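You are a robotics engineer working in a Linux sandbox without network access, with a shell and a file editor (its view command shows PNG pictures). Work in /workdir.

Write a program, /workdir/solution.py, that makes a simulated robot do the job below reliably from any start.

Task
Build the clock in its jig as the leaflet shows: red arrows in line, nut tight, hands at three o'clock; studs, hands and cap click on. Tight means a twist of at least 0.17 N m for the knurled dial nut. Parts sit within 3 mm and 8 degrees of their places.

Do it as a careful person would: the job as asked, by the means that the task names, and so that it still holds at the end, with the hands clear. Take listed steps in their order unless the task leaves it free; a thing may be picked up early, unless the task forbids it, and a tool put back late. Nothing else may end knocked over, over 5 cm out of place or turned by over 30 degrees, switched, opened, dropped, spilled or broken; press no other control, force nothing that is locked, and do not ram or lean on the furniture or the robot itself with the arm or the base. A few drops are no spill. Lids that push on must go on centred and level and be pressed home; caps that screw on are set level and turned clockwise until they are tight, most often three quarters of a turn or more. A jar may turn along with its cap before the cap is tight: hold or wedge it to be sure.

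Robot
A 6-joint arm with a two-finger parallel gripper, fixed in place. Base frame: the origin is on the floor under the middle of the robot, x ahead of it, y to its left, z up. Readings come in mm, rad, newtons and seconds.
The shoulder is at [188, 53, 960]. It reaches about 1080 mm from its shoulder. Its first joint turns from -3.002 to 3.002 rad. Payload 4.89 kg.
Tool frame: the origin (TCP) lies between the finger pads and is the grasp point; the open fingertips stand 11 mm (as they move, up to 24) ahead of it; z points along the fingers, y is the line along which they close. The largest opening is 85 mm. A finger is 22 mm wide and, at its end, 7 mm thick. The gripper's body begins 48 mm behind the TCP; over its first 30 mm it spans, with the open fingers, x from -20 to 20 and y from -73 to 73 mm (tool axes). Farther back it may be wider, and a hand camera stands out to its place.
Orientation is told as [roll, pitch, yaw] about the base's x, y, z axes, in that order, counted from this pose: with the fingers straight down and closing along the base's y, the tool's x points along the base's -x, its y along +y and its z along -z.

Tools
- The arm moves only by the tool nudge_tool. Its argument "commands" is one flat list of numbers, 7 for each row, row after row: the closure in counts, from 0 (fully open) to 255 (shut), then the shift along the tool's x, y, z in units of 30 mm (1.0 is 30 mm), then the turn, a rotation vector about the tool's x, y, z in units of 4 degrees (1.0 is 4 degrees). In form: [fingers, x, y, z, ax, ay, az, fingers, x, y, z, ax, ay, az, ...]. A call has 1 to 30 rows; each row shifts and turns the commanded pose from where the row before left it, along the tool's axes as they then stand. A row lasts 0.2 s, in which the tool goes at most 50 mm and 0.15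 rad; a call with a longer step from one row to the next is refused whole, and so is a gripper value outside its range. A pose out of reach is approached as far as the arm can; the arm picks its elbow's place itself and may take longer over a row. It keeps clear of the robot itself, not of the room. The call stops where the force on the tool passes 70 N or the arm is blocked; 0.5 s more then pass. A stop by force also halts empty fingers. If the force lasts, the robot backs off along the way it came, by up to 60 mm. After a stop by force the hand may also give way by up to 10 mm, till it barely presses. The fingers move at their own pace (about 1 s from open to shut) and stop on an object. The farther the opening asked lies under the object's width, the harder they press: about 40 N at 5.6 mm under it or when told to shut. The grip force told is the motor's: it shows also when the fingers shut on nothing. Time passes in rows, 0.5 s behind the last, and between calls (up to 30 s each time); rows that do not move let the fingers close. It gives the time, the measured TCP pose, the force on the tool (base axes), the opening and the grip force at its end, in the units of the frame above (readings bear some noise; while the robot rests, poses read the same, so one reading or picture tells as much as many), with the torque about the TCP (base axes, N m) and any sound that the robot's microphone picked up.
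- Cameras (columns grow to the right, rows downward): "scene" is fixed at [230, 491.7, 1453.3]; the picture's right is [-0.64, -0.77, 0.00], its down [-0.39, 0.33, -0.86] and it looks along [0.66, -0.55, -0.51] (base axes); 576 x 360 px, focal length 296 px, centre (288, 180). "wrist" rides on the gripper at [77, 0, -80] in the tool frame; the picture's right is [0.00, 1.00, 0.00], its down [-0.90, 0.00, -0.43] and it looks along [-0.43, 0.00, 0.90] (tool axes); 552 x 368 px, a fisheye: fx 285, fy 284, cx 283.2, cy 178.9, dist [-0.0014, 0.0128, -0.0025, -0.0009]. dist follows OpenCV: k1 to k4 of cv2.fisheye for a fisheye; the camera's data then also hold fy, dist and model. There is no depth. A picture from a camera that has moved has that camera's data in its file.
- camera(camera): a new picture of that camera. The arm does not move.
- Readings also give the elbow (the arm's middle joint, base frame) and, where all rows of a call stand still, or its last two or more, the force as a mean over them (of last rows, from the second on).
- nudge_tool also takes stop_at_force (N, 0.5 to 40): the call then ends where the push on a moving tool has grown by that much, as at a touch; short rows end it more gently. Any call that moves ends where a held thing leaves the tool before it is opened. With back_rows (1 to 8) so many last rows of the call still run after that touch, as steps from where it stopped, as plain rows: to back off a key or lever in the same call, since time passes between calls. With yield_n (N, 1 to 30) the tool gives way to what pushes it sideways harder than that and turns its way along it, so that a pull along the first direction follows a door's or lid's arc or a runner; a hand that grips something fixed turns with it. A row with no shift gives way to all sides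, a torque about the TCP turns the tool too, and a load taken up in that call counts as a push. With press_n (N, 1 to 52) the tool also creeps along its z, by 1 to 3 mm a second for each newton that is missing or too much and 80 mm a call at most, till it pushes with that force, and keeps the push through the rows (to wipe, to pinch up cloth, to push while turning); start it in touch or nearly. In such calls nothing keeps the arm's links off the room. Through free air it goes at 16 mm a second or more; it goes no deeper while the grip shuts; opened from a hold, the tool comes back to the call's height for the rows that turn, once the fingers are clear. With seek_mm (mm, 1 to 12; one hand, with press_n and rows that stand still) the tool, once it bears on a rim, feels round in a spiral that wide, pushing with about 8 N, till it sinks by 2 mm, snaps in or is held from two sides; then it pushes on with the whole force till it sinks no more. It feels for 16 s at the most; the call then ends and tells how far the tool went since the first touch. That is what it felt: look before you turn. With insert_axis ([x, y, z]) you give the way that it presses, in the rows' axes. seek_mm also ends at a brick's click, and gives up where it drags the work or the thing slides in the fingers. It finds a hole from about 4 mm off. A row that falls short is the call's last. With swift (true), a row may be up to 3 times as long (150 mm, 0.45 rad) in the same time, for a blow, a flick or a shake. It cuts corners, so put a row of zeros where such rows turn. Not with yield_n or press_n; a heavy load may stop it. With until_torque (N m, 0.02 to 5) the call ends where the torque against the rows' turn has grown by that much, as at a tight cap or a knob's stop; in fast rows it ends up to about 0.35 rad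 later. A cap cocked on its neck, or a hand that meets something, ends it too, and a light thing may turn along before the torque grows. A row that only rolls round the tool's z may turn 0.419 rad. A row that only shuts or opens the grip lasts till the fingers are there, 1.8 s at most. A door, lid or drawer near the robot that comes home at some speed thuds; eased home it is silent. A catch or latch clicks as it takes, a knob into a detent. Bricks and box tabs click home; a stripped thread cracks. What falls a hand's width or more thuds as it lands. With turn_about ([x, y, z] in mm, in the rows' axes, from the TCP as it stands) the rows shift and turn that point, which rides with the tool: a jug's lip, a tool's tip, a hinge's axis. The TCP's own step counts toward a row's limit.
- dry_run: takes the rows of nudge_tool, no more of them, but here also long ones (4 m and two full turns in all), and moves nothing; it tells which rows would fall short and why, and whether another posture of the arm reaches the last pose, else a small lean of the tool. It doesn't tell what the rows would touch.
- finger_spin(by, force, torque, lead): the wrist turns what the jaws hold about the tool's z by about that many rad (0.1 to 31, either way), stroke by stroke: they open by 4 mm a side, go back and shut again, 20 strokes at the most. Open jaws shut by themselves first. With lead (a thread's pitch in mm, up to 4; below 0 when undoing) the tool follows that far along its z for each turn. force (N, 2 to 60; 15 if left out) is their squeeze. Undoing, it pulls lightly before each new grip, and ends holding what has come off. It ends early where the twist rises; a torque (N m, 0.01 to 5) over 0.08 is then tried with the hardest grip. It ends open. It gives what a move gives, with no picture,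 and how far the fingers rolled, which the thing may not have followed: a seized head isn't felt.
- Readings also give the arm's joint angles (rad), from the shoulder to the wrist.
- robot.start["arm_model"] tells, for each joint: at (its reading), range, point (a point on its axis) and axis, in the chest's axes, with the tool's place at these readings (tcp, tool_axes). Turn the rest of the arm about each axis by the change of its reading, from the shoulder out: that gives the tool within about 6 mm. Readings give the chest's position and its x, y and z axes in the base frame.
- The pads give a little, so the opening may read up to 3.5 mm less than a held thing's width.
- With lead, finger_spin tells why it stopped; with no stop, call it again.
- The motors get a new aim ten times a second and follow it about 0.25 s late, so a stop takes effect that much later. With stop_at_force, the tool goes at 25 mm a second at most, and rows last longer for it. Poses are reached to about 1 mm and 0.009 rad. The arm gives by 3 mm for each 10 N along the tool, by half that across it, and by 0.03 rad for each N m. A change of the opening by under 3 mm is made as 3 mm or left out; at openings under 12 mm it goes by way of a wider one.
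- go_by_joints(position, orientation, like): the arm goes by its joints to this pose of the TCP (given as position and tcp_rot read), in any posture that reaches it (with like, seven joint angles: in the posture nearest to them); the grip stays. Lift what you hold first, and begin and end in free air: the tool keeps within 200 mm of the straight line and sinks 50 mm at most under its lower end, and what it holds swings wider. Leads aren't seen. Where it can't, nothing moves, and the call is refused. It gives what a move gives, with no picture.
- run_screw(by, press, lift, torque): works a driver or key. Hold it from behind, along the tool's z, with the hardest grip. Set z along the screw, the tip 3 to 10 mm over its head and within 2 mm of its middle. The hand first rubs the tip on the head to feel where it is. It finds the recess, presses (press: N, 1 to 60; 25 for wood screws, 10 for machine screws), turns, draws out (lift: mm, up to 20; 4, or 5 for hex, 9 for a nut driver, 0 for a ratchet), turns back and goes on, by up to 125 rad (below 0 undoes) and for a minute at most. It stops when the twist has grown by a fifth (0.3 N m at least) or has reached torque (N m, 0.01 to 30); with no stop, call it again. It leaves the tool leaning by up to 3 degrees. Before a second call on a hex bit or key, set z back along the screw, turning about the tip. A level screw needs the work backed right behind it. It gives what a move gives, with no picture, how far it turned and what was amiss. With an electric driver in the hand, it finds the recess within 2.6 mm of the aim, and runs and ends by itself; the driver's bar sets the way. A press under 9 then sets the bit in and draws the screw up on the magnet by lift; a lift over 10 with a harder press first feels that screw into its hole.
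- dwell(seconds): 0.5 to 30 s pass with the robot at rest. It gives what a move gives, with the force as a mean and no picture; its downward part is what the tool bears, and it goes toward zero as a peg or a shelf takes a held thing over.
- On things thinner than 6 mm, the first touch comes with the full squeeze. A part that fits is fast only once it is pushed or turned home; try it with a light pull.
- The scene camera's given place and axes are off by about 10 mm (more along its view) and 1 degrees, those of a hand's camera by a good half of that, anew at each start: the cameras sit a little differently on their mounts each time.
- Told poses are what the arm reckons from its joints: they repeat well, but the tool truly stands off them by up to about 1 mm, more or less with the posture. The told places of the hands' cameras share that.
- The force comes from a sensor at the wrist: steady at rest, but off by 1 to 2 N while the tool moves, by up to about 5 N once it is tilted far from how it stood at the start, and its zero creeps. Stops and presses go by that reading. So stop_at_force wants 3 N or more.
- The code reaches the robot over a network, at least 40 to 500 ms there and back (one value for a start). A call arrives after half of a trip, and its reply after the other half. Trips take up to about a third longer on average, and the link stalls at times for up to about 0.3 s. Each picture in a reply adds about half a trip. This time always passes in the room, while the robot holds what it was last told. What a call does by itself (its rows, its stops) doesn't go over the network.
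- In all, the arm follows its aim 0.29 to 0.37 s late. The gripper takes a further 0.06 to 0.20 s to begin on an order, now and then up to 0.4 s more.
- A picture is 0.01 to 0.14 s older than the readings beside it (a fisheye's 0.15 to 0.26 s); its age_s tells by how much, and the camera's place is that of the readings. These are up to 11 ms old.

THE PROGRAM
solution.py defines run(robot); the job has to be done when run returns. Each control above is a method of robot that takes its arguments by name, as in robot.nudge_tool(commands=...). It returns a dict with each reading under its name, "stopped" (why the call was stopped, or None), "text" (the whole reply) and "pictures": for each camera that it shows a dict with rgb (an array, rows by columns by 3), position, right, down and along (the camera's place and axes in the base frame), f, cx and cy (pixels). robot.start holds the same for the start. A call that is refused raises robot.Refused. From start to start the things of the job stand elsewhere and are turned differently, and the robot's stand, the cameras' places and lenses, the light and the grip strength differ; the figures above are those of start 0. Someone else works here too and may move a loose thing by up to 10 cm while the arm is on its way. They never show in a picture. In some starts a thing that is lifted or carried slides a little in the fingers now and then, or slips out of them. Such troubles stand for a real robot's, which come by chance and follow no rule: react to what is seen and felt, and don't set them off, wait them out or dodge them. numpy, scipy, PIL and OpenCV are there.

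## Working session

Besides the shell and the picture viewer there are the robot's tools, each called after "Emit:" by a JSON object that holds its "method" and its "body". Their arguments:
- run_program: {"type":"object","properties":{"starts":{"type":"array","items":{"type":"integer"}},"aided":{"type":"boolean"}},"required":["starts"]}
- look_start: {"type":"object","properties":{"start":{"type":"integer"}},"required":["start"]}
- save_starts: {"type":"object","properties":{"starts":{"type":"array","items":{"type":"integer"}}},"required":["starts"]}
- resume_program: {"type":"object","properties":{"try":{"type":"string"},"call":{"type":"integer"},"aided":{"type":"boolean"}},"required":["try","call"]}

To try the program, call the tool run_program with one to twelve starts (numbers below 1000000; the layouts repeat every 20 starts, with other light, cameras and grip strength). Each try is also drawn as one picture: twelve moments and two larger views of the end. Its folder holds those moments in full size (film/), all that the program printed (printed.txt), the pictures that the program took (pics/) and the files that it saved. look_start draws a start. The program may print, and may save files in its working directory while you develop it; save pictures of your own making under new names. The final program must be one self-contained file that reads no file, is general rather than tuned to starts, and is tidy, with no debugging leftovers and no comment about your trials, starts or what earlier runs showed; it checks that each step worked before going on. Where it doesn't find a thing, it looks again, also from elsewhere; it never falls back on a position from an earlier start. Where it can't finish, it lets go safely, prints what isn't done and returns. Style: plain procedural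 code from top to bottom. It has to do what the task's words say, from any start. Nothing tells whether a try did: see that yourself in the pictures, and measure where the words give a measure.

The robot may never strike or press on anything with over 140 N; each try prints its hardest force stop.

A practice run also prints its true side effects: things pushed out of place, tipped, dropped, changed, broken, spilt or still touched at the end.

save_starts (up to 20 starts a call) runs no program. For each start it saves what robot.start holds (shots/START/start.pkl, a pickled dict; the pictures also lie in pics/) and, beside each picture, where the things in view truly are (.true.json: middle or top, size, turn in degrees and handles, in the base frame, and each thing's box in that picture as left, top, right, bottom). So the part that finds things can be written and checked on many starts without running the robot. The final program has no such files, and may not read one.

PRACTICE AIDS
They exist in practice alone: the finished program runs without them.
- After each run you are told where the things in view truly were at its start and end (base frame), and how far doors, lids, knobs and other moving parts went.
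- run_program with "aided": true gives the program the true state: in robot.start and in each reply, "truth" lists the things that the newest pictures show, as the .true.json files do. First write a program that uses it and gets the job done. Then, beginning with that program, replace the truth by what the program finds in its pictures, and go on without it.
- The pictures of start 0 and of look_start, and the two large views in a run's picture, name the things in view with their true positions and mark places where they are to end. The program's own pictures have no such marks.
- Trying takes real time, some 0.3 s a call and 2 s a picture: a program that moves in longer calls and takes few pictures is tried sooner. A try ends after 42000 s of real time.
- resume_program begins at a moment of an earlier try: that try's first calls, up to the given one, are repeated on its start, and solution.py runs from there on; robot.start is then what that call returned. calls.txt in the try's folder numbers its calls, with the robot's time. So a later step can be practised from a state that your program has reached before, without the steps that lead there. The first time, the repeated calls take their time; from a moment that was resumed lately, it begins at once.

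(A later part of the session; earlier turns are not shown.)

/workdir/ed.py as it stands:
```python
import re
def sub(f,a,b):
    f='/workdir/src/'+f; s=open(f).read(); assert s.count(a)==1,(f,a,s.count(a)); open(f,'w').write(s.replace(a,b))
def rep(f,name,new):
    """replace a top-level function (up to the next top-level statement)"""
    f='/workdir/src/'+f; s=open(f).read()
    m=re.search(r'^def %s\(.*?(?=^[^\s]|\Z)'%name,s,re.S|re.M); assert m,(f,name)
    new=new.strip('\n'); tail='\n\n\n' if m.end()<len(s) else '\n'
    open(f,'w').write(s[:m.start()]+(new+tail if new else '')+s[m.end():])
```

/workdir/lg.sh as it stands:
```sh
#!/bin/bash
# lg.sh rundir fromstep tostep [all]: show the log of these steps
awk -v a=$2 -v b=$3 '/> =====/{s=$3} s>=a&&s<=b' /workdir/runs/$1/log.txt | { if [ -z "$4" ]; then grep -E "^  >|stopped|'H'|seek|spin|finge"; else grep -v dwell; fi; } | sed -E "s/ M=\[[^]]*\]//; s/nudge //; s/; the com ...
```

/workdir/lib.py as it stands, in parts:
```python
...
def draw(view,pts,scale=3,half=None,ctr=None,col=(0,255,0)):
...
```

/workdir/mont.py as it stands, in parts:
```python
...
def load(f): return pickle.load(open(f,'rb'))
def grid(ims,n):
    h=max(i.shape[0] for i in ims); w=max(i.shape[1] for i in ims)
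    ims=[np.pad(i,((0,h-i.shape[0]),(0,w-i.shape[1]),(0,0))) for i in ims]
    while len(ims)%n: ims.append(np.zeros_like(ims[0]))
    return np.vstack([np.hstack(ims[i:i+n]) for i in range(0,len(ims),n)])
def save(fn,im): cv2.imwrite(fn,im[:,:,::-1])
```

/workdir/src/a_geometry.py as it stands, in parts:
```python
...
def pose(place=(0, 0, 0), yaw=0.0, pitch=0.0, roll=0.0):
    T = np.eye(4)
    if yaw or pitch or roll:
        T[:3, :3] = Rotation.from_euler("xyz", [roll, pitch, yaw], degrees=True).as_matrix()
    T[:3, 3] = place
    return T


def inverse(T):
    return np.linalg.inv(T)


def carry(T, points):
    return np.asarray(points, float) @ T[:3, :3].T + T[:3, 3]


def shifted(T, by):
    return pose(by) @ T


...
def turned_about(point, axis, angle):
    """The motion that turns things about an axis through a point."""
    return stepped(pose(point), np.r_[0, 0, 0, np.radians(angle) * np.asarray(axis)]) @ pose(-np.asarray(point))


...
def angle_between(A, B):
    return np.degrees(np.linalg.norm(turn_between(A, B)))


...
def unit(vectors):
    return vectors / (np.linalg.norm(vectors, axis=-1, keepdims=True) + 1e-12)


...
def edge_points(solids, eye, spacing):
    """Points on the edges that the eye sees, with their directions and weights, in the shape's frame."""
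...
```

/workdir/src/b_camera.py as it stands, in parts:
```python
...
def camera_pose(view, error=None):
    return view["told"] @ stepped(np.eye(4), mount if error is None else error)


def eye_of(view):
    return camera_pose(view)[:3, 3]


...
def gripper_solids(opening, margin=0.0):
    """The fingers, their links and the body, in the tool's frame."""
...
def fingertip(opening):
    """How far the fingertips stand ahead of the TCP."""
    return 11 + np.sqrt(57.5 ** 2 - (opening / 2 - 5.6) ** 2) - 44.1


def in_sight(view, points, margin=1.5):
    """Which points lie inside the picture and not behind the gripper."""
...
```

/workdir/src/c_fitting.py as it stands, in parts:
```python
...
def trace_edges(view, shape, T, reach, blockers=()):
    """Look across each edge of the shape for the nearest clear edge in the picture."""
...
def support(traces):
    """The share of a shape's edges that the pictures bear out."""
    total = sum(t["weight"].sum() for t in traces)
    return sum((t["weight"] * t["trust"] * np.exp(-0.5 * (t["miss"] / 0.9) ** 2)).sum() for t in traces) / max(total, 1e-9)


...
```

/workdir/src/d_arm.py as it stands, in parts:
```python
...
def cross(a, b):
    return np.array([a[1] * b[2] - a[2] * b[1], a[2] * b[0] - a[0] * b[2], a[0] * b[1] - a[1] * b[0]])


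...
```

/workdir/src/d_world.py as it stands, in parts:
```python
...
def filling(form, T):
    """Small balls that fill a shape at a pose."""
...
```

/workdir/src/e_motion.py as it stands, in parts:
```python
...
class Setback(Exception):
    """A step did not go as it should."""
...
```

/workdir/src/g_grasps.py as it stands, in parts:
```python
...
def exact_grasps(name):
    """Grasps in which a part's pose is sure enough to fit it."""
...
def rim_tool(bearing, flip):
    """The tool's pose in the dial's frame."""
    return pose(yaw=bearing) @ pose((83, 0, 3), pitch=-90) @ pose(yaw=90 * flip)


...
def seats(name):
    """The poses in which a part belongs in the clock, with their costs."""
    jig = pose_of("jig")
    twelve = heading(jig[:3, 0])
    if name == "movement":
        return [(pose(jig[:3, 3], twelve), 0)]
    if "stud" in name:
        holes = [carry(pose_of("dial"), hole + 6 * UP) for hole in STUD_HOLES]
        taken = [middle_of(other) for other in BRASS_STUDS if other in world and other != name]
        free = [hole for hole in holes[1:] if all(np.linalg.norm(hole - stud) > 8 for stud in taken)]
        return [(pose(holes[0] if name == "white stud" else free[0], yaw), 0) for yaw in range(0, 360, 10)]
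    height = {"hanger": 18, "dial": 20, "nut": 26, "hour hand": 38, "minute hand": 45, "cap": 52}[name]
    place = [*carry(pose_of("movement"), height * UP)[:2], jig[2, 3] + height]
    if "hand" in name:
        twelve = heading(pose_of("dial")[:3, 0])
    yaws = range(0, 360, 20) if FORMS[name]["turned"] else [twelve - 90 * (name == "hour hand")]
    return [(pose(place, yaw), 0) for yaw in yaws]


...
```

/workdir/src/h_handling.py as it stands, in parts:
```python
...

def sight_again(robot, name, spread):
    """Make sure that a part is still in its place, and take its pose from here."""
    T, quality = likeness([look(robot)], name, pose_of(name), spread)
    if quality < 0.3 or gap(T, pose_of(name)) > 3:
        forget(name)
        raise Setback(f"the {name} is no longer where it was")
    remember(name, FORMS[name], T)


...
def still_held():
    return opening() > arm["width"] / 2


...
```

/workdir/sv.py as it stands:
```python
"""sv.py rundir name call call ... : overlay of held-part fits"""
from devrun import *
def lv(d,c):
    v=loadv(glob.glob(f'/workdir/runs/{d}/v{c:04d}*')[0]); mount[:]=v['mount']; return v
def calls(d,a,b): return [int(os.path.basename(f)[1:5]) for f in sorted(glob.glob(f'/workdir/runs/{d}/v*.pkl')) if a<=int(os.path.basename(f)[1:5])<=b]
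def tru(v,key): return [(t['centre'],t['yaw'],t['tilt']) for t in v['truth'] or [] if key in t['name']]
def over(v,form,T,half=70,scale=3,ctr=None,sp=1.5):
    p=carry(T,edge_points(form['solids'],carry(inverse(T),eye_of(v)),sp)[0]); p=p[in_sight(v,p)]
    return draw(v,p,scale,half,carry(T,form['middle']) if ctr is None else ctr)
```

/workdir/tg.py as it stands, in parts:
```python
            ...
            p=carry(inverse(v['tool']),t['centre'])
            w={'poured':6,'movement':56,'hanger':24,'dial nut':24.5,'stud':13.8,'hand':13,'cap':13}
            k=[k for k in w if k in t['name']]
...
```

```bash
cd /workdir && ./lg.sh 025_start105 6 6 all | sed -n 25,75p | grep -v "check_grip\|track_clock" | cut -c1-180; python3 - <<'E'
from sv import *
d='025_start105'
for c in calls(d,345,400):
    v=lv(d,c); print(c,[t for t in tru(v,'twelve')], v['opening'])
E
```

```text
 > hover err [-0.31 0.12 -0.] 0.5 tool [-6.1 83.4 -76.1]
#348 906.2 {saf: 5, 'rows': 11} p=[687.6, -69.6, 792.4] F=[0.6, -1.4, 0.6] w=14.0/48.2 ["stopped in row 7: FORCE"]
#349 907.8 {saf: 5, 'rows': 7} p=[687.6, -69.7, 792.4] F=[0.5, -1.6, 0.3] w=14.0/48.3 ["stopped in row 4: FORCE"]
 > descend left 6.6
#350 919.1 {'press_n': 8, 'seek_mm': 2, 'rows': 2} p=[687.0, -70.5, 788.6] F=[0.93, -2.83, 6.96] w=0.0/35.7 ['the tool went since the first touch: [-0.8, -0.7, -3.7]', 'stopped in 
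#351 920.5 {'rows': 2} p=[687.3, -70.3, 805.8] F=[-0.1, -1.1, -1.4] w=0.0/35.9 
#352 922.2 {'rows': 3} p=[687.7, -68.9, 816.1] F=[0.06, -1.15, -1.05] w=0.0/35.8 
#356 928.4 {saf: 15, 'rows': 10} p=[687.8, -68.7, 866.2] F=[-0.3, -1.2, -1.4] w=0.0/35.5 
#357 931.0 {'rows': 2} p=[687.8, -68.7, 866.0] F=[-0.25, -1.12, -1.39] w=85.2/0.1 
#358 935.8 {'rows': 19} p=[688.8, -68.0, 834.1] F=[-0.27, -0.02, 0.2] w=85.2/0.1 
#361 942.8 {'rows': 20} p=[692.0, -32.1, 834.1] F=[-0.26, -0.44, -0.24] w=85.2/0.0 
 > look_at_seat white stud q=0.01 moved [-1.51 0.26 0.81] 0.8 -> [679.08 -50.56 774.47] [-0.5 0.6 -0.]
 > look_at_seat white stud q=0.01 moved [-1.47 -0.03 0.72] 2.0 -> [679.13 -50.85 774.38] [-1.4 1.5 -0.]
 > look_at_seat white stud q=0.01 moved [-1.47 -0.03 0.72] 2.0 -> [679.13 -50.85 774.38] [-1.4 1.5 -0.]
 > look_at_seat white stud q=0.01 moved [-1.58 -0.35 -1.49] 2.5 -> [679.02 -51.17 775.17] [-1.4 2.1 -0.]
 > look_at_seat white stud q=0.16 moved [0.09 0.34 -0.18] 0.2 -> [609.81 -119.6 773.51] [0.2 -0.1 -0.]
 > look_at_seat white stud q=0.08 moved [-1.34 -0.61 1.07] 1.4 -> [608.38 -120.54 777.77] [0.8 -1.1 -0.]
 > look_at_seat white stud q=0.00 moved [-0.69 1.56 -0.41] 2.8 -> [539.92 -47.5 773.37] [-0.2 -2.8 0.]
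 > look_at_seat white stud q=0.01 moved [1.49 0.72 -0.17] 1.4 -> [542.09 -48.33 776.6] [-1. -1. 0.]
 > look_at_seat white stud q=0.03 moved [-1.09 0.01 0.] 1.7 -> [610.38 20.07 773.74] [-1.6 -0.5 0.]
 > look_at_seat white stud q=0.02 moved [-0.42 -1.34 -1.28] 1.0 -> [611.06 18.72 775.47] [-1. -0.2 0.]
 > look_at_seat white stud q=0.17 moved [0.1 0.14 0.05] 0.2 -> [609.9 -119.46 773.56] [0.3 -0.3 -0.]
#364 951.0 {'rows': 21} p=[405.6, -608.6, 805.5] F=[-0.07, -0.4, 0.15] w=85.2/0.1 
#367 957.5 {'rows': 18} p=[402.1, -642.5, 803.9] F=[-0.19, 0.32, 0.07] w=85.2/0.1 
#370 964.1 {'rows': 18} p=[371.4, -626.7, 803.6] F=[-0.39, -0.02, -0.01] w=85.2/0.0 
 > recognise white stud q=0.01 moved [-0.08 0.69 -0.05] 2.4 -> [397.15 -616.2 746.95] [-31.9 90. -124.7]
 > identify white stud False [388.75 -623.69 746.9] [-0. 90. 0.]
#373 968.1 {'rows': 3} p=[371.6, -638.3, 803.6] F=[-0.23, -0.19, 0.25] w=85.2/0.1 
#376 974.6 {'rows': 18} p=[401.7, -653.9, 803.4] F=[-0.42, 0.15, 0.09] w=85.2/0.0 
#379 981.1 {'rows': 18} p=[406.7, -620.5, 803.7] F=[-0.22, -0.35, -0.33] w=85.2/0.0 
 > recognise white stud q=0.00 moved [-0.08 0.84 -0.06] 2.4 -> [397.17 -627.55 746.9] [-81.9 90. -173.6]
 > identify white stud False [388.75 -634.94 746.9] [-0. 90. 0.]
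#382 987.9 {'rows': 17} p=[500.5, -583.7, 912.8] F=[-0.22, -0.05, -0.11] w=85.2/0.2 
#385 992.4 {'rows': 8} p=[502.6, -401.6, 913.5] F=[-0.5, 0.13, -0.06] w=85.2/0.1 
#388 997.0 {'rows': 8} p=[505.7, -218.2, 914.2] F=[-0.11, 0.16, -0.16] w=85.2/0.1 
#391 1001.5 {'rows': 8} p=[505.3, -10.2, 913.3] F=[-0.02, 0.63, 0.04] w=85.2/0.1 
#394 1006.1 {'rows': 9} p=[503.9, 217.0, 913.6] F=[0.09, 0.65, -0.11] w=85.2/0.0 
#397 1011.1 {'rows': 10} p=[755.2, 215.0, 913.8] F=[-0.24, 0.4, 0.35] w=85.2/0.0 
#400 1016.0 {'rows': 10} p=[755.9, -51.1, 913.8] F=[0.03, -0.3, 0.26] w=85.2/0.0 
#403 1020.5 {'rows': 8} p=[755.6, -234.6, 913.1] F=[-0.11, -0.5, 0.2] w=85.2/0.1 
#406 1024.8 {'rows': 7} p=[753.8, -407.7, 913.1] F=[-0.25, -0.17, 0.13] w=85.2/0.1 
#409 1029.1 {'rows': 7} p=[724.9, -556.8, 912.6] F=[-0.16, -0.26, -0.13] w=85.2/0.1 
#412 1040.2 {'rows': 30} p=[815.0, 182.8, 805.3] F=[-0.2, 0.0, 0.4] w=85.2/0.1 
#413 1041.6 {'rows': 2} p=[814.9, 182.8, 805.4] F=[-0.39, 0.01, 0.62] w=85.2/0.1 
#416 1049.4 {'rows': 24} p=[836.7, 167.2, 826.1] F=[-0.08, 0.01, 0.31] w=85.2/0.1 
#419 1057.2 {'rows': 24} p=[809.3, 151.8, 823.4] F=[-0.77, -0.07, 0.07] w=85.2/0.0 
 > recognise white stud q=0.25 moved [0.17 0.19 -0.1] 2.0 -> [825.63 162.25 746.62] [177.8 90. -88.5]
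 > identify white stud False [825.7 161.86 746.9] [-90. 90. 0.]
#422 1066.8 {'rows': 30} p=[861.9, -568.0, 820.5] F=[-0.15, -0.1, 0.24] w=85.2/0.0 
#423 1068.4 {'rows': 3} p=[862.1, -567.8, 814.8] F=[-0.74, 0.59, 0.48] w=85.2/0.0 
347 [([680.0, -49.0, 786.0], -70.0, 8)] 14.0
354 [([989.0, 183.0, 747.0], -129.0, 90)] 0.0
360 [([989.0, 183.0, 747.0], -129.0, 90)] 85.2
363 [([989.0, 183.0, 747.0], -129.0, 90)] 85.2
366 [([989.0, 183.0, 747.0], -129.0, 90)] 85.2
369 [([989.0, 183.0, 747.0], -129.0, 90)] 85.2
372 [([989.0, 183.0, 747.0], -129.0, 90)] 85.2
375 [([989.0, 183.0, 747.0], -129.0, 90)] 85.2
378 [([989.0, 183.0, 747.0], -129.0, 90)] 85.2
381 [([989.0, 183.0, 747.0], -129.0, 90)] 85.2
384 [([989.0, 183.0, 747.0], -129.0, 90)] 85.2
387 [([989.0, 183.0, 747.0], -129.0, 90)] 85.2
390 [([989.0, 183.0, 747.0], -129.0, 90)] 85.2
393 [([989.0, 183.0, 747.0], -129.0, 90)] 85.2
396 [([989.0, 183.0, 747.0], -129.0, 90)] 85.2
399 [([989.0, 183.0, 747.0], -129.0, 90)] 85.2
```

```bash
cd /workdir && for s in 100 102 105 114; do ./lg.sh 025_start$s 3 3 | grep -E "check_grip|descend|hover|best_rim" | cut -c1-110; done; python3 - <<'E'
from sv import *
for d in ('025_start100',):
  for c in calls(d,325,350):
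    v=lv(d,c); print(c,[ (carry(inverse(v['tool']),t[0]).round(1),t[1],t[2]) for t in tru(v,'poured')], eul(v['tool']),v['opening'])
E
```

```text
 > best_rim_grasp (-1, 135, -1, np.float64(4.899514347331092))
 > check_grip dial q=0.85 [0.72 -2.76 90.15] [-89.9 -45. -0.2]
 > check_grip dial q=0.84 [1.26 -2.19 95.43] [-90.3 -45. -0.3]
 > check_grip dial q=0.80 [-1.57 -1.73 93.7] [-90.7 -45. -0.2]
 > check_grip dial q=0.77 [-4.12 -1.29 94.49] [-91. -45. -0.1]
 > check_grip dial q=0.78 [-4.12 -1.29 94.49] [-91. -45. -0.1]
 > hover err [-0.56 -0.6 0.39] 0.3 tool [81.8 0.8 -135.2]
 > descend left 1.9
 > best_rim_grasp (1, 65, 1, np.float64(4.2479070194156066))
 > check_grip dial q=0.86 [1.26 2.82 85.99] [-90.4 25. 179.7]
 > check_grip dial q=0.84 [-0.4 3.28 87.74] [-90.2 25. 179.6]
 > check_grip dial q=0.84 [-0.4 3.28 87.74] [-90.2 25. 179.6]
 > check_grip dial q=0.83 [-0.4 3.28 87.74] [-90.2 25. 179.6]
 > check_grip dial q=0.82 [-0.4 3.28 87.74] [-90.2 25. 179.6]
 > hover err [-0.37 -0.21 0.06] 0.4 tool [-82.4 -0.4 -24.8]
 > descend left -0.1
 > best_rim_grasp (1, 305, -1, np.float64(4.771857068716031))
 > check_grip dial q=0.88 [0.19 -3.73 86.18] [89.8 35. -179.8]
 > check_grip dial q=0.83 [0.21 -3.86 90.56] [89.9 35. -179.7]
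 > check_grip dial q=0.83 [0.21 -3.86 90.56] [89.9 35. -179.7]
 > check_grip dial q=0.83 [0.21 -3.86 90.56] [89.9 35. -179.7]
 > hover err [-0.02 -0.61 -0.23] 0.4 tool [82.6 -0.4 35.1]
 > descend left 19.2
 > best_rim_grasp (1, 50, 1, np.float64(4.576387838918663))
 > check_grip dial q=0.85 [-0.2 2.6 84.99] [-90.2 40. -179.9]
 > check_grip dial q=0.86 [-0.2 2.6 84.99] [-90.2 40. -179.9]
 > check_grip dial q=0.86 [-0.2 2.6 84.99] [-90.2 40. -179.9]
 > check_grip dial q=0.85 [-0.2 2.6 84.99] [-90.2 40. -179.9]
 > check_grip dial q=0.85 [-0.2 2.6 84.99] [-90.2 40. -179.9]
 > hover err [0. 0.5 -0.21] 0.2 tool [-82.3 0.3 -39.9]
 > descend left -1.3
330 [(array([ 0.9, -0.2, 90.1]), -42.0, 25)] [ 65.1   0.  -85.3] 6.0
333 [(array([ 1.9, -0.6, 89.2]), -90.0, 7)] [  82.8    0.1 -135.2] 6.0
336 [(array([ 1.3, -0.4, 89.8]), -90.0, 8)] [  82.2    0.4 -135.2] 6.0
339 [(array([ 1.4, -0.3, 89.6]), -90.0, 8)] [  82.2    0.8 -135.2] 6.0
342 [(array([ 1.8, -0.4, 89.7]), -90.0, 8)] [  81.6    1.  -135.2] 6.0
```

```bash
cd /workdir && python3 - <<'E'
from sv import *
def G(p,e): return pose(p,e[2],e[1],e[0])
ims=[]
for d,c,g in (('025_start100',330,G((.72,-2.76,90.15),(-89.9,-45,-.2))),('025_start100',333,G((1.26,-2.19,95.43),(-90.3,-45,-.3))),('025_start100',339,G((-4.12,-1.29,94.49),(-91,-45,-.1)))):
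    v=lv(d,c); T=v['tool']@g
    p=carry(T,edge_points(DIAL['solids'],carry(inverse(T),eye_of(v)),3)[0]); p=p[in_sight(v,p)]
    im=draw(v,p,2); ims.append(im[:,280:830])
save('v/a.png',grid(ims,3))
E
```

```text
(no output)
```

View /workdir/v/a.png

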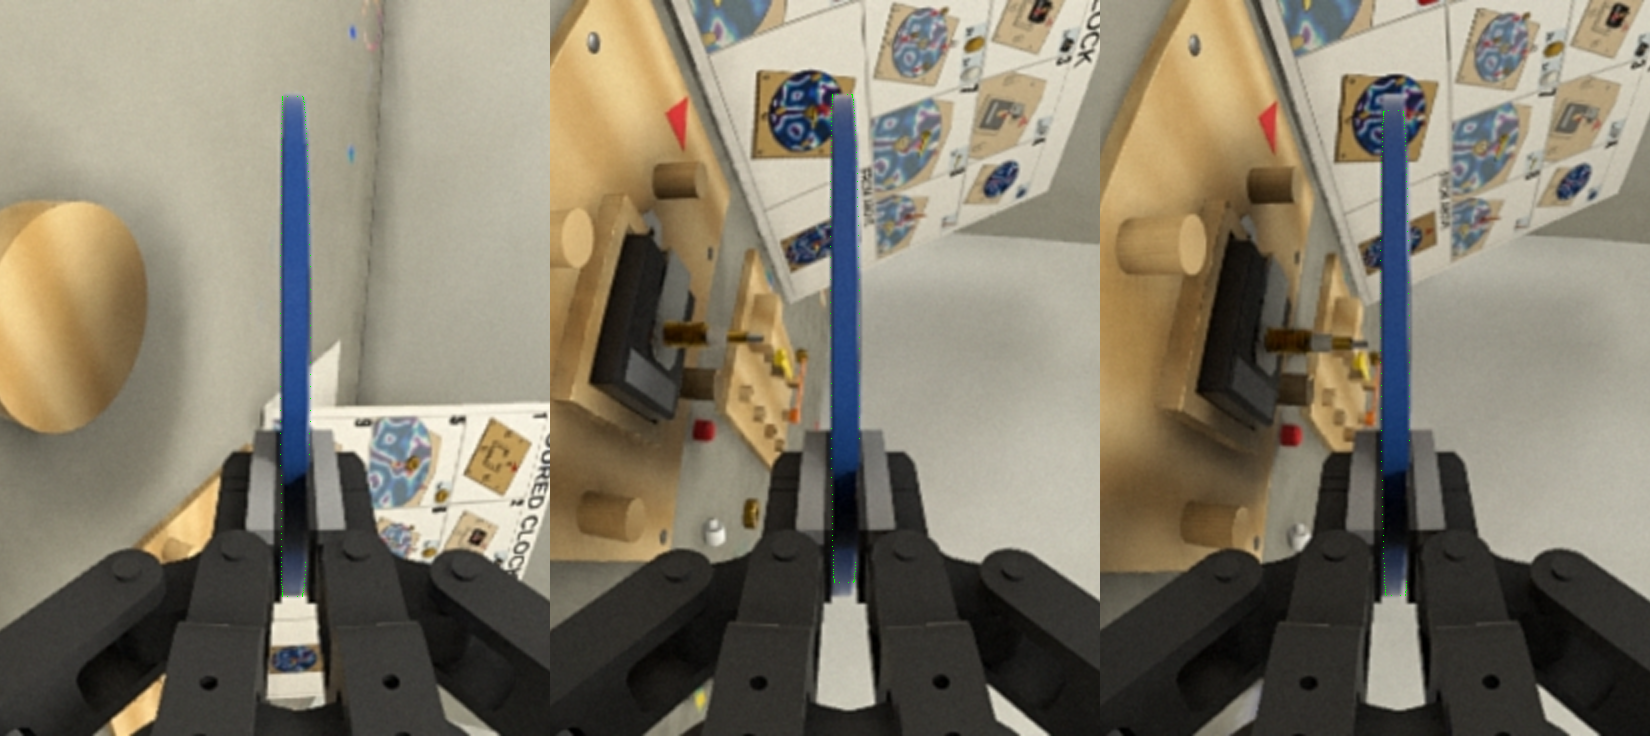

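```bash
cd /workdir && ./lg.sh 025_start105 1 2 | grep -E "check_grip|descend|best_gr" | cut -c1-110; python3 - <<'E'
from sv import *
for d,k,a,b in (('025_start105','hanger',200,260),('024_start110','nut',300,420),('023_start110','poured',200,420),('022_start110','poured',200,420)):
  for c in calls(d,a,b):
    v=lv(d,c); r=[ (carry(inverse(v['tool']),t[0]).round(1),t[1],t[2]) for t in tru(v,k) if np.linalg.norm(np.array(t[0])-v['tool'][:3,3])<(110 if k=='poured' else 50)]
    if r and v['opening']<26: print(d,c,r, eul(v['tool']),v['opening'])
E
grep -n "left the tool" runs/02[2-5]*/log.txt | cut -c1-160
```

```text
 > best_grasp movement room 4.0 cost 0.0 exact True tool [-0.1 0.1 5.5]
 > descend left 0.5
 > check_grip movement q=0.70 [-1.4 -0.08 29.51] [179.8 0.1 -0.]
 > check_grip movement q=0.75 [-1.4 -0.08 29.51] [179.8 0.1 -0.]
 > check_grip movement q=0.71 [-1.4 -0.08 29.51] [179.8 0.1 -0.]
 > check_grip movement q=0.69 [-1.4 -0.08 29.51] [179.8 0.1 -0.]
 > check_grip movement q=0.69 [-1.4 -0.08 29.51] [179.8 0.1 -0.]
 > descend left 0.5
 > best_grasp hanger room 3.9 cost 1.3 exact True tool [-24.9 -9. -72.2]
 > descend left 0.1
 > check_grip hanger q=0.75 [22.08 -0.09 29.96] [-180. 15.5 -178.8]
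 > check_grip hanger q=0.75 [22.32 -0.03 30.06] [-179.6 16.3 -179.1]
 > check_grip hanger q=0.77 [22.32 -0.03 30.06] [-179.6 16.3 -179.1]
 > check_grip hanger q=0.78 [22.32 -0.03 30.06] [-179.6 16.3 -179.1]
 > descend left 1.2
025_start105 213 [(array([ 0.4,  0.4, 33.4]), -166.0, 34)] [-24.6  -8.9 -72.5] 24.0
025_start105 216 [(array([-0.5, -0.1, 32.8]), -89.0, 1)] [ 0.5 15.3  1.1] 24.0
025_start105 219 [(array([ 0.1, -0. , 33.3]), -89.0, 1)] [-0.2 16.2  0.9] 24.0
025_start105 222 [(array([ 0.3,  0.1, 33.2]), -89.0, 1)] [-0.2 16.2  0.9] 24.0
024_start110 331 [(array([ 0.4,  0.4, 20.8]), 133.0, 180)] [ 0.2 -0.3  0.1] 24.8
024_start110 334 [(array([ 0.2, -0. , 21. ]), 93.0, 179)] [ -0.2  -0.7 -40. ] 24.8
024_start110 337 [(array([ 0.5, -0.4, 21.5]), 93.0, 179)] [ -0.2  -0.8 -40. ] 24.8
024_start110 340 [(array([ 0.5, -0.3, 20.9]), 93.0, 179)] [ -0.    0.3 -40. ] 24.8
024_start110 343 [(array([ 0.4, -0.1, 20.8]), 93.0, 179)] [ -0.2   0.8 -40. ] 24.8
023_start110 259 [(array([ 0.4,  0.4, 89.6]), -32.0, 25)] [-64.9   0.2  25.5] 6.0
023_start110 262 [(array([ 1.4,  0.8, 89.8]), -90.0, 7)] [-82.8  -0.3 -29.8] 6.0
023_start110 265 [(array([ 0.9,  1. , 90.3]), -90.0, 7)] [-83.1   0.2 -30.3] 6.0
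023_start110 268 [(array([ 0.5,  1.2, 90.5]), -90.0, 7)] [-83.    0.1 -29.8] 6.0
023_start110 271 [(array([ 0.4,  0.9, 90.3]), -90.0, 7)] [-83.    0.1 -29.8] 6.0
runs/022_start110/log.txt:263:#266 512.5 nudge {'stop_at_force': 4, 'rows': 19} p=[584.4, -150.7, 807.2] F=[-0.3, 0.0, 0.2] M=[0.0, -0.03, 0.0] w=0.0/37.7 ['sto
runs/024_start110/log.txt:66:#297 584.4 nudge {'rows': 7} p=[560.3, -151.1, 855.0] F=[0.2, 0.6, 0.38] M=[-0.01, -0.08, -0.01] w=0.0/16.1 ['stopped in row 7: the
runs/025_start100/log.txt:220:#235 421.6 nudge {'rows': 5} p=[572.4, -179.1, 813.8] F=[-1.2, 0.4, -0.6] M=[-0.11, -0.13, 0.02] w=0.0/33.1 ['stopped in row 5: th
runs/025_start100/log.txt:246:#261 474.2 nudge {'rows': 5} p=[564.5, -172.5, 816.2] F=[-1.3, 1.0, -0.9] M=[-0.18, -0.13, 0.04] w=0.0/17.0 ['stopped in row 5: th
runs/025_start105/log.txt:384:#350 919.1 nudge {'press_n': 8, 'seek_mm': 2, 'rows': 2} p=[687.0, -70.5, 788.6] F=[0.93, -2.83, 6.96] M=[0.15, 0.09, -0.01] w=0.0
```

```bash
cd /workdir && cp -r src src_v1 && python3 - <<'E'
from ed import *
rep('h_handling.py','hold','''
def hold(name, grip, looks=()):
    """Note how a part sits in the fingers, and the pictures that show it so."""
    arm.update(held=name, grip=grip, load=filling(FORMS[name], grip), looks=list(looks))
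    if len(looks) < 2:
        arm["first grip"] = grip
''')
rep('h_handling.py','check_grip','''
def ends_seen(view, form, T):
    """How well a picture bears out those edges of a held part that move when it slides."""
    trace = trace_edges(view, form, T, 2)
    return support([dict(trace, weight=trace["weight"] * trace["across"][:, 1] ** 2)]) if trace else 0.0


def check_grip(view):
    """See how the part sits in the fingers.

    The camera rides with the part and tells little along its line of sight. So the part is taken to sit
    about as it was grasped, unless a slide or swing under its weight fits the picture clearly better.
    """
    name, first = arm["held"], arm["first grip"]
    if not still_held():
        raise Setback(f"the {name} has slipped out")
    form = FORMS[name]
    view = dict(view, told=inverse(view["tool"]) @ view["told"], tool=np.eye(4), down=unit(-view["tool"][2, :3] * [1, 0, 1]))
    turns = [0.1] * 3 if form["turned"] else [0.5, 1, 1]
    spread = np.array([1.5, 1, 2, 0.5, 0.1, 0.5] if name == "dial" else [0.8, 0.4, 0.15, *turns])
    looks = arm["looks"] + [view]
    best = fit(looks, form, first, spread, (4, 3, 2, 2))[0]
    best_merit = ends_seen(view, form, best) - 0.012 * np.sum(((best - first)[:3, 3] / np.maximum(spread[:3], 0.8)) ** 2)
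    tips = (0, 0, fingertip(arm["width"]) - 4)
    swings = [0] if form["turned"] or name == "dial" else [0, -8, 8, -16, 16, -25, 25]
    downs = [view["down"]] + [other["down"] for other in looks[-2:-1] if other["down"] @ view["down"] < 0.9]
    for down, slide, swing in product(downs, range(0, 13, 2), swings):
        guess = shifted(turned_about(tips, (0, 1, 0), swing) @ arm["grip"], slide * down)
        free = [0.15, 0.4, 1.5, turns[0], 3 if swing else 0.1, turns[2]]
        T = fit([view], form, guess, free, (3, 2, 2), axes=np.c_[cross((0, 1, 0), down), (0, 1, 0), down])[0]
        merit = ends_seen(view, form, T) - 0.1 - 0.004 * slide - 0.06 * bool(swing)
        if merit > best_merit:
            best, best_merit, looks = T, merit, []
    hold(name, best, looks)
    return best_merit
''')
sub('h_handling.py','''    if len(looks) < 2:
''','''    if not looks:
''')
E
cat > tgrip.py <<'E'
from sv import *
import re
KEY={'dial':'poured','movement':'movement','hanger':'hanger','nut':'dial nut','cap':'cap','hour hand':'hour hand','minute hand':'minute hand','white stud':'twelve'}
def episodes(d):
    L=open(f'runs/{d}/log.txt').read().split('\n'); eps=[]; n=0; rim=None
    for l in L:
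        m=re.match(r'#(\d+) ',l)
        if m: n=int(m[1])
        if 'best_rim' in l: rim=eval(l.split('best_rim_grasp')[1].replace('np.float64',''))
        if 'sight_again' in l: eps.append([None,None,[]])
        if 'check_grip' in l and eps:
            m=re.match(r'\s*> check_grip (.*) q=\S+ \[(.*?)\] \[(.*?)\]',l); p=np.array(m[2].split(),float); e=np.array(m[3].split(),float); G=pose(p,e[2],e[1],e[0])
            if eps[-1][0] is None:
                eps[-1][0]=m[1]
                if m[1]=='dial': eps[-1][1]=inverse(rim_tool(rim[1],rim[2]))@np.eye(4); eps[-1][1][2,3]+=2
                else: eps[-1][1]=min((g['grip'] for g in exact_grasps(m[1])),key=lambda T:gap(T,G)+angle_between(T,G)/3)
            eps[-1][2].append(n+1)
    return [e for e in eps if e[0]]
if __name__=='__main__':
  back=float(sys.argv[1])
  for d in sys.argv[2:]:
    for name,G,cs in episodes(d):
        v=lv(d,cs[0]); down=unit(-v['tool'][2,:3]*[1,0,1])
        lib.hold(name,shifted(G,-back*down)); arm['width']=v['opening']; out=''; t0=time.time()
        for c in cs[:5]:
            v=lv(d,c); arm['reply']=dict(grip_width=v['opening']); q=lib.check_grip(v)
            e=(arm['grip']-G)[:3,3]
            out+=f" | {q:.2f} {e[0]:.1f},{e[1]:.1f},{e[2]:.1f} {angle_between(G,arm['grip']):.0f}{'' if arm['looks'] else ' S'}"
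        print(d[-3:],name[:12].ljust(12),out,f'{(time.time()-t0)/len(cs[:5]):.1f}s')
E
python3 tgrip.py 0 025_start100 025_start102 025_start105 025_start114
```

```text
100 movement      | 0.53 -0.4,0.1,0.3 0 | 0.60 -0.3,0.1,0.5 1 | 0.55 -0.4,0.1,0.6 1 | 0.55 -0.4,0.1,0.7 1 | 0.57 -0.5,0.1,0.8 1 1.4s
100 hanger        | 0.62 1.4,0.3,0.0 1 | 0.63 1.5,0.4,0.1 1 | 0.65 1.5,0.4,0.0 2 | 0.61 1.4,0.4,0.0 2 | 0.66 1.5,0.4,-0.0 2 0.8s
100 dial          | 0.79 0.8,0.2,4.8 0 | 0.50 0.8,0.4,5.6 0 S | 0.57 -0.7,0.8,6.7 0 | 0.58 0.9,0.9,5.6 1 | 0.53 -0.4,1.0,6.5 1 0.1s
100 nut           | 0.55 0.9,0.2,0.0 0 | 0.72 1.0,0.2,0.1 0 | 0.66 1.0,0.2,0.1 0 | 0.69 1.0,0.2,0.1 0 | 0.71 1.0,0.1,0.2 0 0.1s
100 white stud    | 0.60 -0.1,-0.1,-0.0 0 | 0.48 0.1,-0.1,-0.0 0 | 0.44 0.1,0.0,-0.0 0 | 0.54 0.1,0.1,-0.0 0 0.1s
100 brass stud A  | 0.71 0.0,0.3,0.0 0 | 0.71 0.1,0.4,0.0 0 | 0.70 0.1,0.4,0.0 0 | 0.66 0.1,0.5,0.0 0 0.1s
100 brass stud B  | 0.65 0.3,0.2,0.0 0 | 0.67 0.4,0.6,0.0 0 | 0.70 0.4,0.6,0.0 0 | 0.63 0.4,0.6,0.0 0 0.1s
100 brass stud C  | 0.70 -0.7,0.2,-0.0 0 | 0.65 -0.7,0.3,-0.0 0 | 0.62 -0.7,0.2,0.0 0 | 0.60 -0.7,0.3,0.0 0 | 0.62 -0.7,0.4,0.0 0 0.1s
100 hour hand     | 0.43 0.0,0.0,0.0 0 | 0.49 0.2,0.3,0.0 0 | 0.46 0.2,0.3,0.0 0 | 0.39 0.2,0.4,0.0 0 | 0.36 0.2,0.4,0.0 0 0.6s
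100 minute hand   | 0.61 0.1,0.2,0.0 1 | 0.63 0.0,0.2,0.0 1 | 0.62 0.0,0.2,0.0 1 | 0.57 0.0,0.2,0.0 1 | 0.59 0.0,0.2,0.0 1 0.7s
100 cap           | 0.52 -0.1,0.4,0.0 0 | 0.49 -0.1,0.4,0.0 0 | 0.51 0.0,0.4,0.0 0 | 0.51 0.0,0.4,0.0 0 | 0.56 0.0,0.5,0.1 0 0.1s
102 movement      | 0.67 0.1,0.4,-0.1 1 | 0.70 0.2,0.4,-0.2 1 | 0.62 0.3,0.4,-0.2 1 | 0.66 0.5,0.4,-0.3 1 1.4s
102 hanger        | 0.62 -0.6,0.4,-0.1 1 | 0.51 -0.4,0.4,0.2 1 S | 0.53 -0.8,0.4,0.1 1 | 0.59 -1.1,0.4,0.1 1 | 0.59 -1.0,0.5,0.0 1 0.9s
102 dial          | 0.54 0.7,0.0,1.4 0 | 0.66 0.7,0.2,1.8 0 | 0.66 0.8,0.3,1.9 0 | 0.64 0.7,0.3,2.0 0 | 0.63 0.6,0.3,2.0 0 0.2s
102 nut           | 0.72 -1.2,0.2,-0.0 0 | 0.74 -1.3,0.2,-0.0 0 | 0.68 -1.3,0.2,-0.0 0 | 0.71 -1.3,0.2,-0.0 0 | 0.70 -1.3,0.2,-0.0 0 0.1s
102 white stud    | 0.29 -0.1,-0.3,0.0 0 | 0.41 -0.1,-0.3,0.0 0 | 0.43 -0.2,-0.2,0.0 0 | 0.34 -0.0,-0.3,-0.0 0 | 0.37 0.1,-0.3,-0.0 0 0.2s
102 brass stud A  | 0.59 0.2,0.3,0.0 0 | 0.67 0.3,0.5,0.0 0 | 0.60 0.2,0.5,0.0 0 | 0.58 0.2,0.5,0.0 0 | 0.54 0.2,0.6,0.0 0 0.2s
102 brass stud B  | 0.61 0.7,0.7,0.0 0 | 0.59 0.6,0.7,0.0 0 | 0.52 0.5,0.6,0.0 0 | 0.55 0.5,0.6,0.1 0 | 0.53 0.5,0.6,0.1 0 0.2s
102 brass stud C  | 0.64 -0.1,0.3,0.0 0 | 0.66 -0.1,0.3,0.0 0 | 0.64 -0.1,0.3,0.0 0 | 0.63 -0.1,0.3,0.0 0 0.2s
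102 hour hand     | 0.49 -0.1,0.1,0.0 1 | 0.54 0.0,0.0,0.0 1 | 0.58 0.1,0.0,0.0 1 | 0.56 0.1,0.0,0.0 1 | 0.54 0.1,0.0,0.0 1 0.8s
102 minute hand   | 0.53 -0.2,0.2,-0.0 0 | 0.62 -0.4,0.3,-0.0 1 | 0.61 -0.4,0.3,-0.0 1 | 0.54 -0.4,0.4,-0.0 1 0.8s
102 cap           | 0.51 1.0,0.3,0.0 0 | 0.53 1.0,0.3,0.0 0 | 0.47 1.0,0.3,0.0 0 | 0.49 1.0,0.4,0.0 0 | 0.48 1.0,0.4,-0.0 0 0.1s
105 movement      | 0.58 -1.1,-0.0,0.1 2 | 0.58 -0.9,-0.1,0.5 1 | 0.67 -0.5,-0.0,0.7 0 | 0.66 -0.6,-0.0,0.8 0 | 0.66 -0.6,0.0,0.9 0 1.5s
105 hanger        | 0.76 0.2,-0.1,0.0 1 | 0.78 0.3,-0.1,0.0 1 | 0.81 0.4,-0.0,-0.0 1 | 0.83 0.5,-0.0,-0.0 1 0.8s
105 dial          | 0.95 0.2,-0.6,0.9 0 | 0.52 0.4,-0.7,5.1 0 S | 0.57 0.2,-0.7,5.6 0 | 0.58 0.2,-0.7,5.8 0 0.2s
105 nut           | 0.75 -0.4,-0.2,-0.0 0 | 0.76 -0.5,-0.2,-0.0 0 | 0.70 -0.5,-0.3,-0.0 0 | 0.77 -0.5,-0.3,-0.1 0 0.1s
105 white stud    | 0.26 -0.3,0.1,-0.0 0 | 0.49 -0.1,0.0,0.0 0 | 0.39 -0.0,-0.1,0.0 0 | 0.44 0.2,0.1,0.0 0 | 0.41 0.3,0.1,0.0 0 0.2s
114 hanger        | 0.58 -0.7,0.2,-0.0 0 1.0s
114 movement      | 0.64 -1.4,0.1,0.1 0 | 0.69 -1.4,0.1,0.2 1 | 0.67 -1.4,0.2,0.2 1 | 0.68 -1.4,0.1,0.2 1 | 0.69 -1.4,0.1,0.2 1 1.5s
114 hanger        | 0.67 -0.4,-0.1,-0.0 0 | 0.65 -0.3,-0.0,-0.1 0 | 0.62 -0.3,-0.1,-0.1 1 | 0.64 -0.3,-0.1,-0.1 1 1.0s
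114 dial          | 0.93 -0.2,0.0,-0.0 0 | 0.80 -0.2,0.4,-0.0 0 | 0.85 -0.2,0.4,0.0 0 | 0.84 -0.2,0.5,0.1 0 | 0.81 -0.2,0.5,0.1 0 0.2s
114 nut           | 0.68 0.5,0.1,0.0 0 | 0.73 0.4,0.1,0.1 0 | 0.72 0.4,0.1,0.1 0 | 0.71 0.3,0.1,0.1 0 | 0.72 0.3,0.1,0.2 0 0.1s
114 white stud    | 0.41 0.5,0.0,0.0 0 | 0.42 1.3,0.4,-0.2 0 S | 0.38 1.1,0.6,-0.2 0 | 0.30 1.1,0.6,-0.2 0 | 0.35 1.0,0.5,-0.2 0 0.1s
114 brass stud A  | 0.62 0.6,0.0,0.0 0 | 0.69 0.7,0.1,0.0 0 | 0.60 0.7,0.2,0.0 0 | 0.61 0.7,0.3,0.0 0 | 0.58 0.7,0.3,0.1 0 0.2s
114 brass stud B  | 0.52 0.4,-0.2,1.6 0 S | 0.65 0.4,-0.2,1.6 0 | 0.66 0.4,-0.2,1.6 0 | 0.65 0.4,-0.2,1.6 0 | 0.67 0.4,-0.2,1.6 0 0.1s
114 brass stud C  | 0.67 -1.1,0.2,-0.0 0 | 0.59 -1.0,-0.0,-0.0 0 | 0.60 -1.0,-0.0,-0.0 0 | 0.60 -1.1,-0.1,0.0 0 | 0.58 -1.1,-0.1,-0.0 0 0.2s
114 hour hand     | 0.49 -0.7,0.2,-0.0 1 | 0.61 -0.6,0.1,-0.0 1 | 0.59 -0.7,0.1,-0.0 1 | 0.55 -0.7,0.1,0.0 1 | 0.50 -0.7,0.1,0.0 1 0.7s
114 minute hand   | 0.58 -0.8,0.1,-0.0 0 | 0.62 -0.9,0.1,-0.0 0 | 0.60 -0.9,0.1,-0.0 0 | 0.52 -0.9,0.2,-0.0 0 0.8s
114 cap           | 0.48 0.7,0.4,0.0 0 | 0.50 0.7,0.4,0.1 0 | 0.44 0.7,0.5,0.1 0 | 0.53 0.8,0.5,0.1 0 | 0.48 0.8,0.5,0.1 0 0.1s
```

```bash
cd /workdir && python3 - <<'E'
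from tgrip import *
ims=[]
for d in ('025_start105','025_start100','025_start102'):
  for name,G,cs in episodes(d):
    if name=='dial':
      for c in cs[:3]:
        v=lv(d,c); print(d,c,[ (carry(inverse(v['tool']),t[0]).round(1),t[1],t[2]) for t in tru(v,'poured')])
        im=v['rgb']; ims.append(np.vstack([cv2.resize(im[25:75,263:303],None,fx=4,fy=4,interpolation=cv2.INTER_CUBIC),cv2.resize(im[265:325,263:303],None,fx=4,fy=4,interpolation=cv2.INTER_CUBIC)]))
save('v/a.png',grid(ims,9))
E
```

```text
025_start105 246 [(array([ 0.6, -0.8, 81.9]), -54.0, 25)]
025_start105 249 [(array([ 0.2, -1.4, 81.5]), -90.0, 7)]
025_start105 252 [(array([ 0.8, -1.3, 81.4]), -90.0, 7)]
025_start100 330 [(array([ 0.9, -0.2, 90.1]), -42.0, 25)]
025_start100 333 [(array([ 1.9, -0.6, 89.2]), -90.0, 7)]
025_start100 336 [(array([ 1.3, -0.4, 89.8]), -90.0, 8)]
025_start102 350 [(array([ 0.7,  0.1, 85. ]), -76.0, 25)]
025_start102 353 [(array([ 1.6,  0.6, 85.4]), -90.0, 8)]
025_start102 356 [(array([ 1.3,  0. , 86.3]), -90.0, 8)]
```

View /workdir/v/a.png

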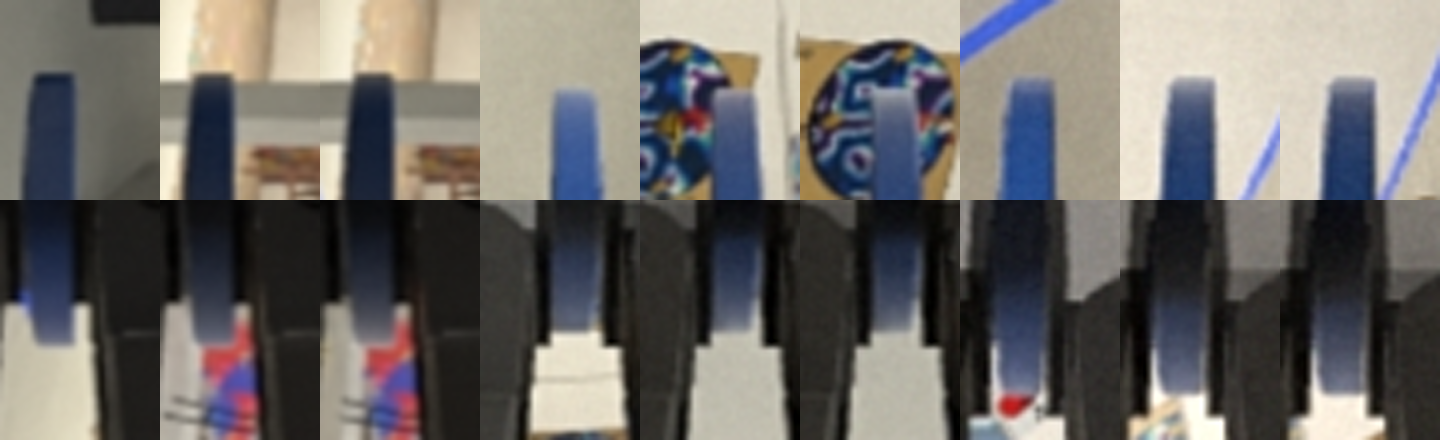

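```bash
cd /workdir && python3 - <<'E'
from tgrip import *
import json
for d in ('025_start105','025_start100','025_start102','025_start114'):
    v=lv(d,calls(d,240,260)[0]); print(d,mount[:3],np.degrees(mount[3:]))
import collections
S=collections.defaultdict(set)
for f in sorted(glob.glob('shots/*/**/*.true.json',recursive=True)):
    t=json.load(open(f)); t=t if isinstance(t,list) else t.get('things',t)
    for x in t: S[x['name']].add((int(f.split('/')[1])%20,tuple(x.get('size',[]))))
for k,s in S.items(): print(k,collections.Counter(b for a,b in s).most_common(6))
E
./lg.sh 025_start105 3 3 | grep -A14 "descend left 19" | cut -c1-230
```

```text
025_start105 [  2.89   3.2  -13.52] [-0.27  0.41 -0.06]
025_start100 [ -1.72  -1.87 -12.55] [-0.5   0.16 -0.16]
025_start102 [ 1.99 -5.16 -3.38] [-0.52  0.15 -0.74]
025_start114 [-1.25 -3.54 -3.73] [-0.27  0.2   0.39]
clock movement [((56.0, 56.0, 57.0), 20)]
clock hanger [((24.0, 64.0, 19.0), 20)]
poured dial [((170.0, 170.0, 6.0), 20)]
knurled dial nut [((24.0, 24.0, 9.0), 20)]
hour stud [((14.0, 14.0, 18.0), 20)]
short hour hand [((50.0, 13.0, 7.0), 19)]
long minute hand [((13.0, 66.0, 7.0), 20)]
centre cap [((13.0, 13.0, 11.0), 18)]
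twelve stud [((14.0, 14.0, 18.0), 17)]
dial rest [((96.0, 96.0, 28.0), 5)]
clock leaflet [((420.0, 193.0, 265.0), 2)]
clock parts board [((200.0, 124.0, 26.0), 3)]
 > descend left 19.2
#259 544.9 {'press_n': 8, 'seek_mm': 2, 'rows': 2} p=[659.0, -116.7, 792.0] F=[-0.37, 0.38, 3.08] w=6.0/46.6 ['the tool went since the first touch: [-2.7, 4.5, -25.5]', 'stopped in row 2: it sank and bears again, or is h
 > track_clock q=0.52 [610.28 -50.31 747.36] [-0.1 0.3 -1.1]
 > look_at_seat dial q=0.84 moved [0.48 -0.58 -1.] 1.1 -> [610.86 -50.87 767.68] [-0.1 0.2 1.1]
 > look_at_seat dial q=0.84 moved [-0. 0. -0.] 0.0 -> [610.86 -50.87 767.68] [-0.1 0.2 1.1]
 > sits_right dial True [610.86 -50.87 767.68] [-0.1 0.2 1.1]
```

```bash
cd /workdir && python3 - <<'E'
from tgrip import *
d='025_start105'
for c in calls(d,240,275):
    v=lv(d,c); print(c,tru(v,'poured'),tru(v,'movement'),v['tool'][:3,3],v['tool'][:3,2])
E
./lg.sh 025_start105 3 3 all | sed -n 14,32p | cut -c1-200
```

```text
246 [([477.0, 155.0, 861.0], -54.0, 25)] [([610.0, -49.0, 776.0], -90.0, 0)] [547.87 134.05 896.31] [-0.87  0.26 -0.42]
249 [([613.0, -53.0, 834.0], -90.0, 7)] [([610.0, -49.0, 776.0], -90.0, 0)] [ 659.56 -118.91  845.71] [-0.57  0.81 -0.13]
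252 [([615.0, -54.0, 818.0], -90.0, 7)] [([610.0, -49.0, 776.0], -90.0, 0)] [ 661.99 -119.53  829.58] [-0.57  0.81 -0.13]
255 [([615.0, -55.0, 815.0], -90.0, 8)] [([610.0, -49.0, 776.0], -90.0, 0)] [ 661.49 -121.22  825.93] [-0.57  0.81 -0.13]
266 [([611.0, -51.0, 771.0], -89.0, 0)] [([611.0, -50.0, 776.0], -90.0, 0)] [609.98 -47.03 873.  ] [ 0.04  0.05 -1.  ]
269 [([611.0, -51.0, 771.0], -89.0, 0)] [([611.0, -50.0, 776.0], -90.0, 0)] [610.35 -47.16 872.69] [ 0.03 -0.07 -1.  ]
273 [([611.0, -51.0, 771.0], -89.0, 0)] [([611.0, -50.0, 776.0], -90.0, 0)] [ 446.6  -321.48  800.81] [ 0.   -0.01 -1.  ]
 > check_grip dial q=0.88 [0.19 -3.73 86.18] [89.8 35. -179.8]
#247 518.2 {'rows': 14} p=[660.2, -119.4, 844.7] F=[0.22, -0.7, -2.04] w=6.0/46.8 
 > check_grip dial q=0.83 [0.21 -3.86 90.56] [89.9 35. -179.7]
 > track_clock q=0.59 [610.3 -47.74 747.19] [-0.1 0.3 -0.3]
#250 522.4 {'rows': 2} p=[662.2, -120.5, 828.7] F=[0.0, -0.6, -1.4] w=6.0/46.9 
 > check_grip dial q=0.83 [0.21 -3.86 90.56] [89.9 35. -179.7]
 > track_clock q=0.50 [610.28 -47.43 747.26] [-0.1 0.3 -1.]
#253 526.5 {'rows': 1} p=[662.0, -122.3, 825.4] F=[0.2, -0.8, -1.6] w=6.0/46.7 
 > check_grip dial q=0.83 [0.21 -3.86 90.56] [89.9 35. -179.7]
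 > track_clock q=0.52 [610. -47.6 747.13] [-0.1 0.3 -1.1]
 > hover err [-0.02 -0.61 -0.23] 0.4 tool [82.6 -0.4 35.1]
#256 532.3 {saf: 5, 'rows': 29} p=[661.8, -121.8, 818.5] F=[0.5, -0.7, 0.9] w=6.0/46.6 ["stopped in row 11: FORCE"]
#257 534.2 {saf: 5, 'rows': 21} p=[661.2, -121.5, 817.3] F=[0.2, -0.5, 2.1] w=6.0/46.2 ["stopped in row 6: FORCE"]
#258 536.0 {saf: 5, 'rows': 20} p=[661.1, -121.7, 816.9] F=[0.4, -0.6, 1.6] w=6.0/46.2 ["stopped in row 5: FORCE"]
 > descend left 19.2
#259 544.9 {'press_n': 8, 'seek_mm': 2, 'rows': 2} p=[659.0, -116.7, 792.0] F=[-0.37, 0.38, 3.08] w=6.0/46.6 ['the tool went since the first touch: [-2.7, 4.5, -25.5]', 'stopped in row 2: it sank and 
#260 546.7 {'rows': 2} p=[659.0, -115.9, 792.4] F=[-1.38, 1.23, 3.44] w=13.6/0.0 
#261 550.7 {'rows': 15} p=[684.3, -151.4, 795.8] F=[0.0, -0.7, -1.2] w=24.0/0.1 
#262 553.1 {'rows': 7} p=[684.7, -150.6, 856.0] F=[-0.1, -1.3, -1.0] w=23.6/0.1 
```

```bash
cd /workdir && python3 - <<'E'
from tgrip import *
ims=[]
for d,c,z in (('025_start105',246,81.7),('025_start100',330,90),('025_start102',350,85.5),('025_start114',337,84.9)):
    v=lv(d,c); G=pose((0.5,-3,z),roll=-90); T=v['tool']@G
    print(v['focal'],v['centre'],v['dist'],(inverse(v['tool'])@v['told'])[:3,3],(inverse(v['tool'])@camera_pose(v))[:3,3])
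    p=carry(T,edge_points(DIAL['solids'],carry(inverse(T),eye_of(v)),3)[0])
    pads=gripper_solids(v['opening']); pads=[pads[0],pads[3]]
    q=carry(v['tool'],edge_points(pads,carry(inverse(v['tool']),eye_of(v)),2)[0])
    im=draw(v,np.vstack([p,q]),3); ims.append(im[90:1020,720:990])
save('v/a.png',grid(ims,4))
E
```

```text
[285. 284.] [283.2 178.9] [-0.    0.01 -0.   -0.  ] [ 77.03   0.01 -80.61] [ 79.96   2.91 -94.19]
[285. 284.] [283.2 178.9] [-0.    0.01 -0.   -0.  ] [ 77.    -0.05 -80.51] [ 84.09  -1.77 -91.03]
[285. 284.] [283.2 178.9] [-0.    0.01 -0.   -0.  ] [ 76.88  -0.15 -80.63] [ 82.99   1.84 -81.46]
[285. 284.] [283.2 178.9] [-0.    0.01 -0.   -0.  ] [ 77.03   0.02 -80.8 ] [ 81.83  -1.22 -82.65]
```

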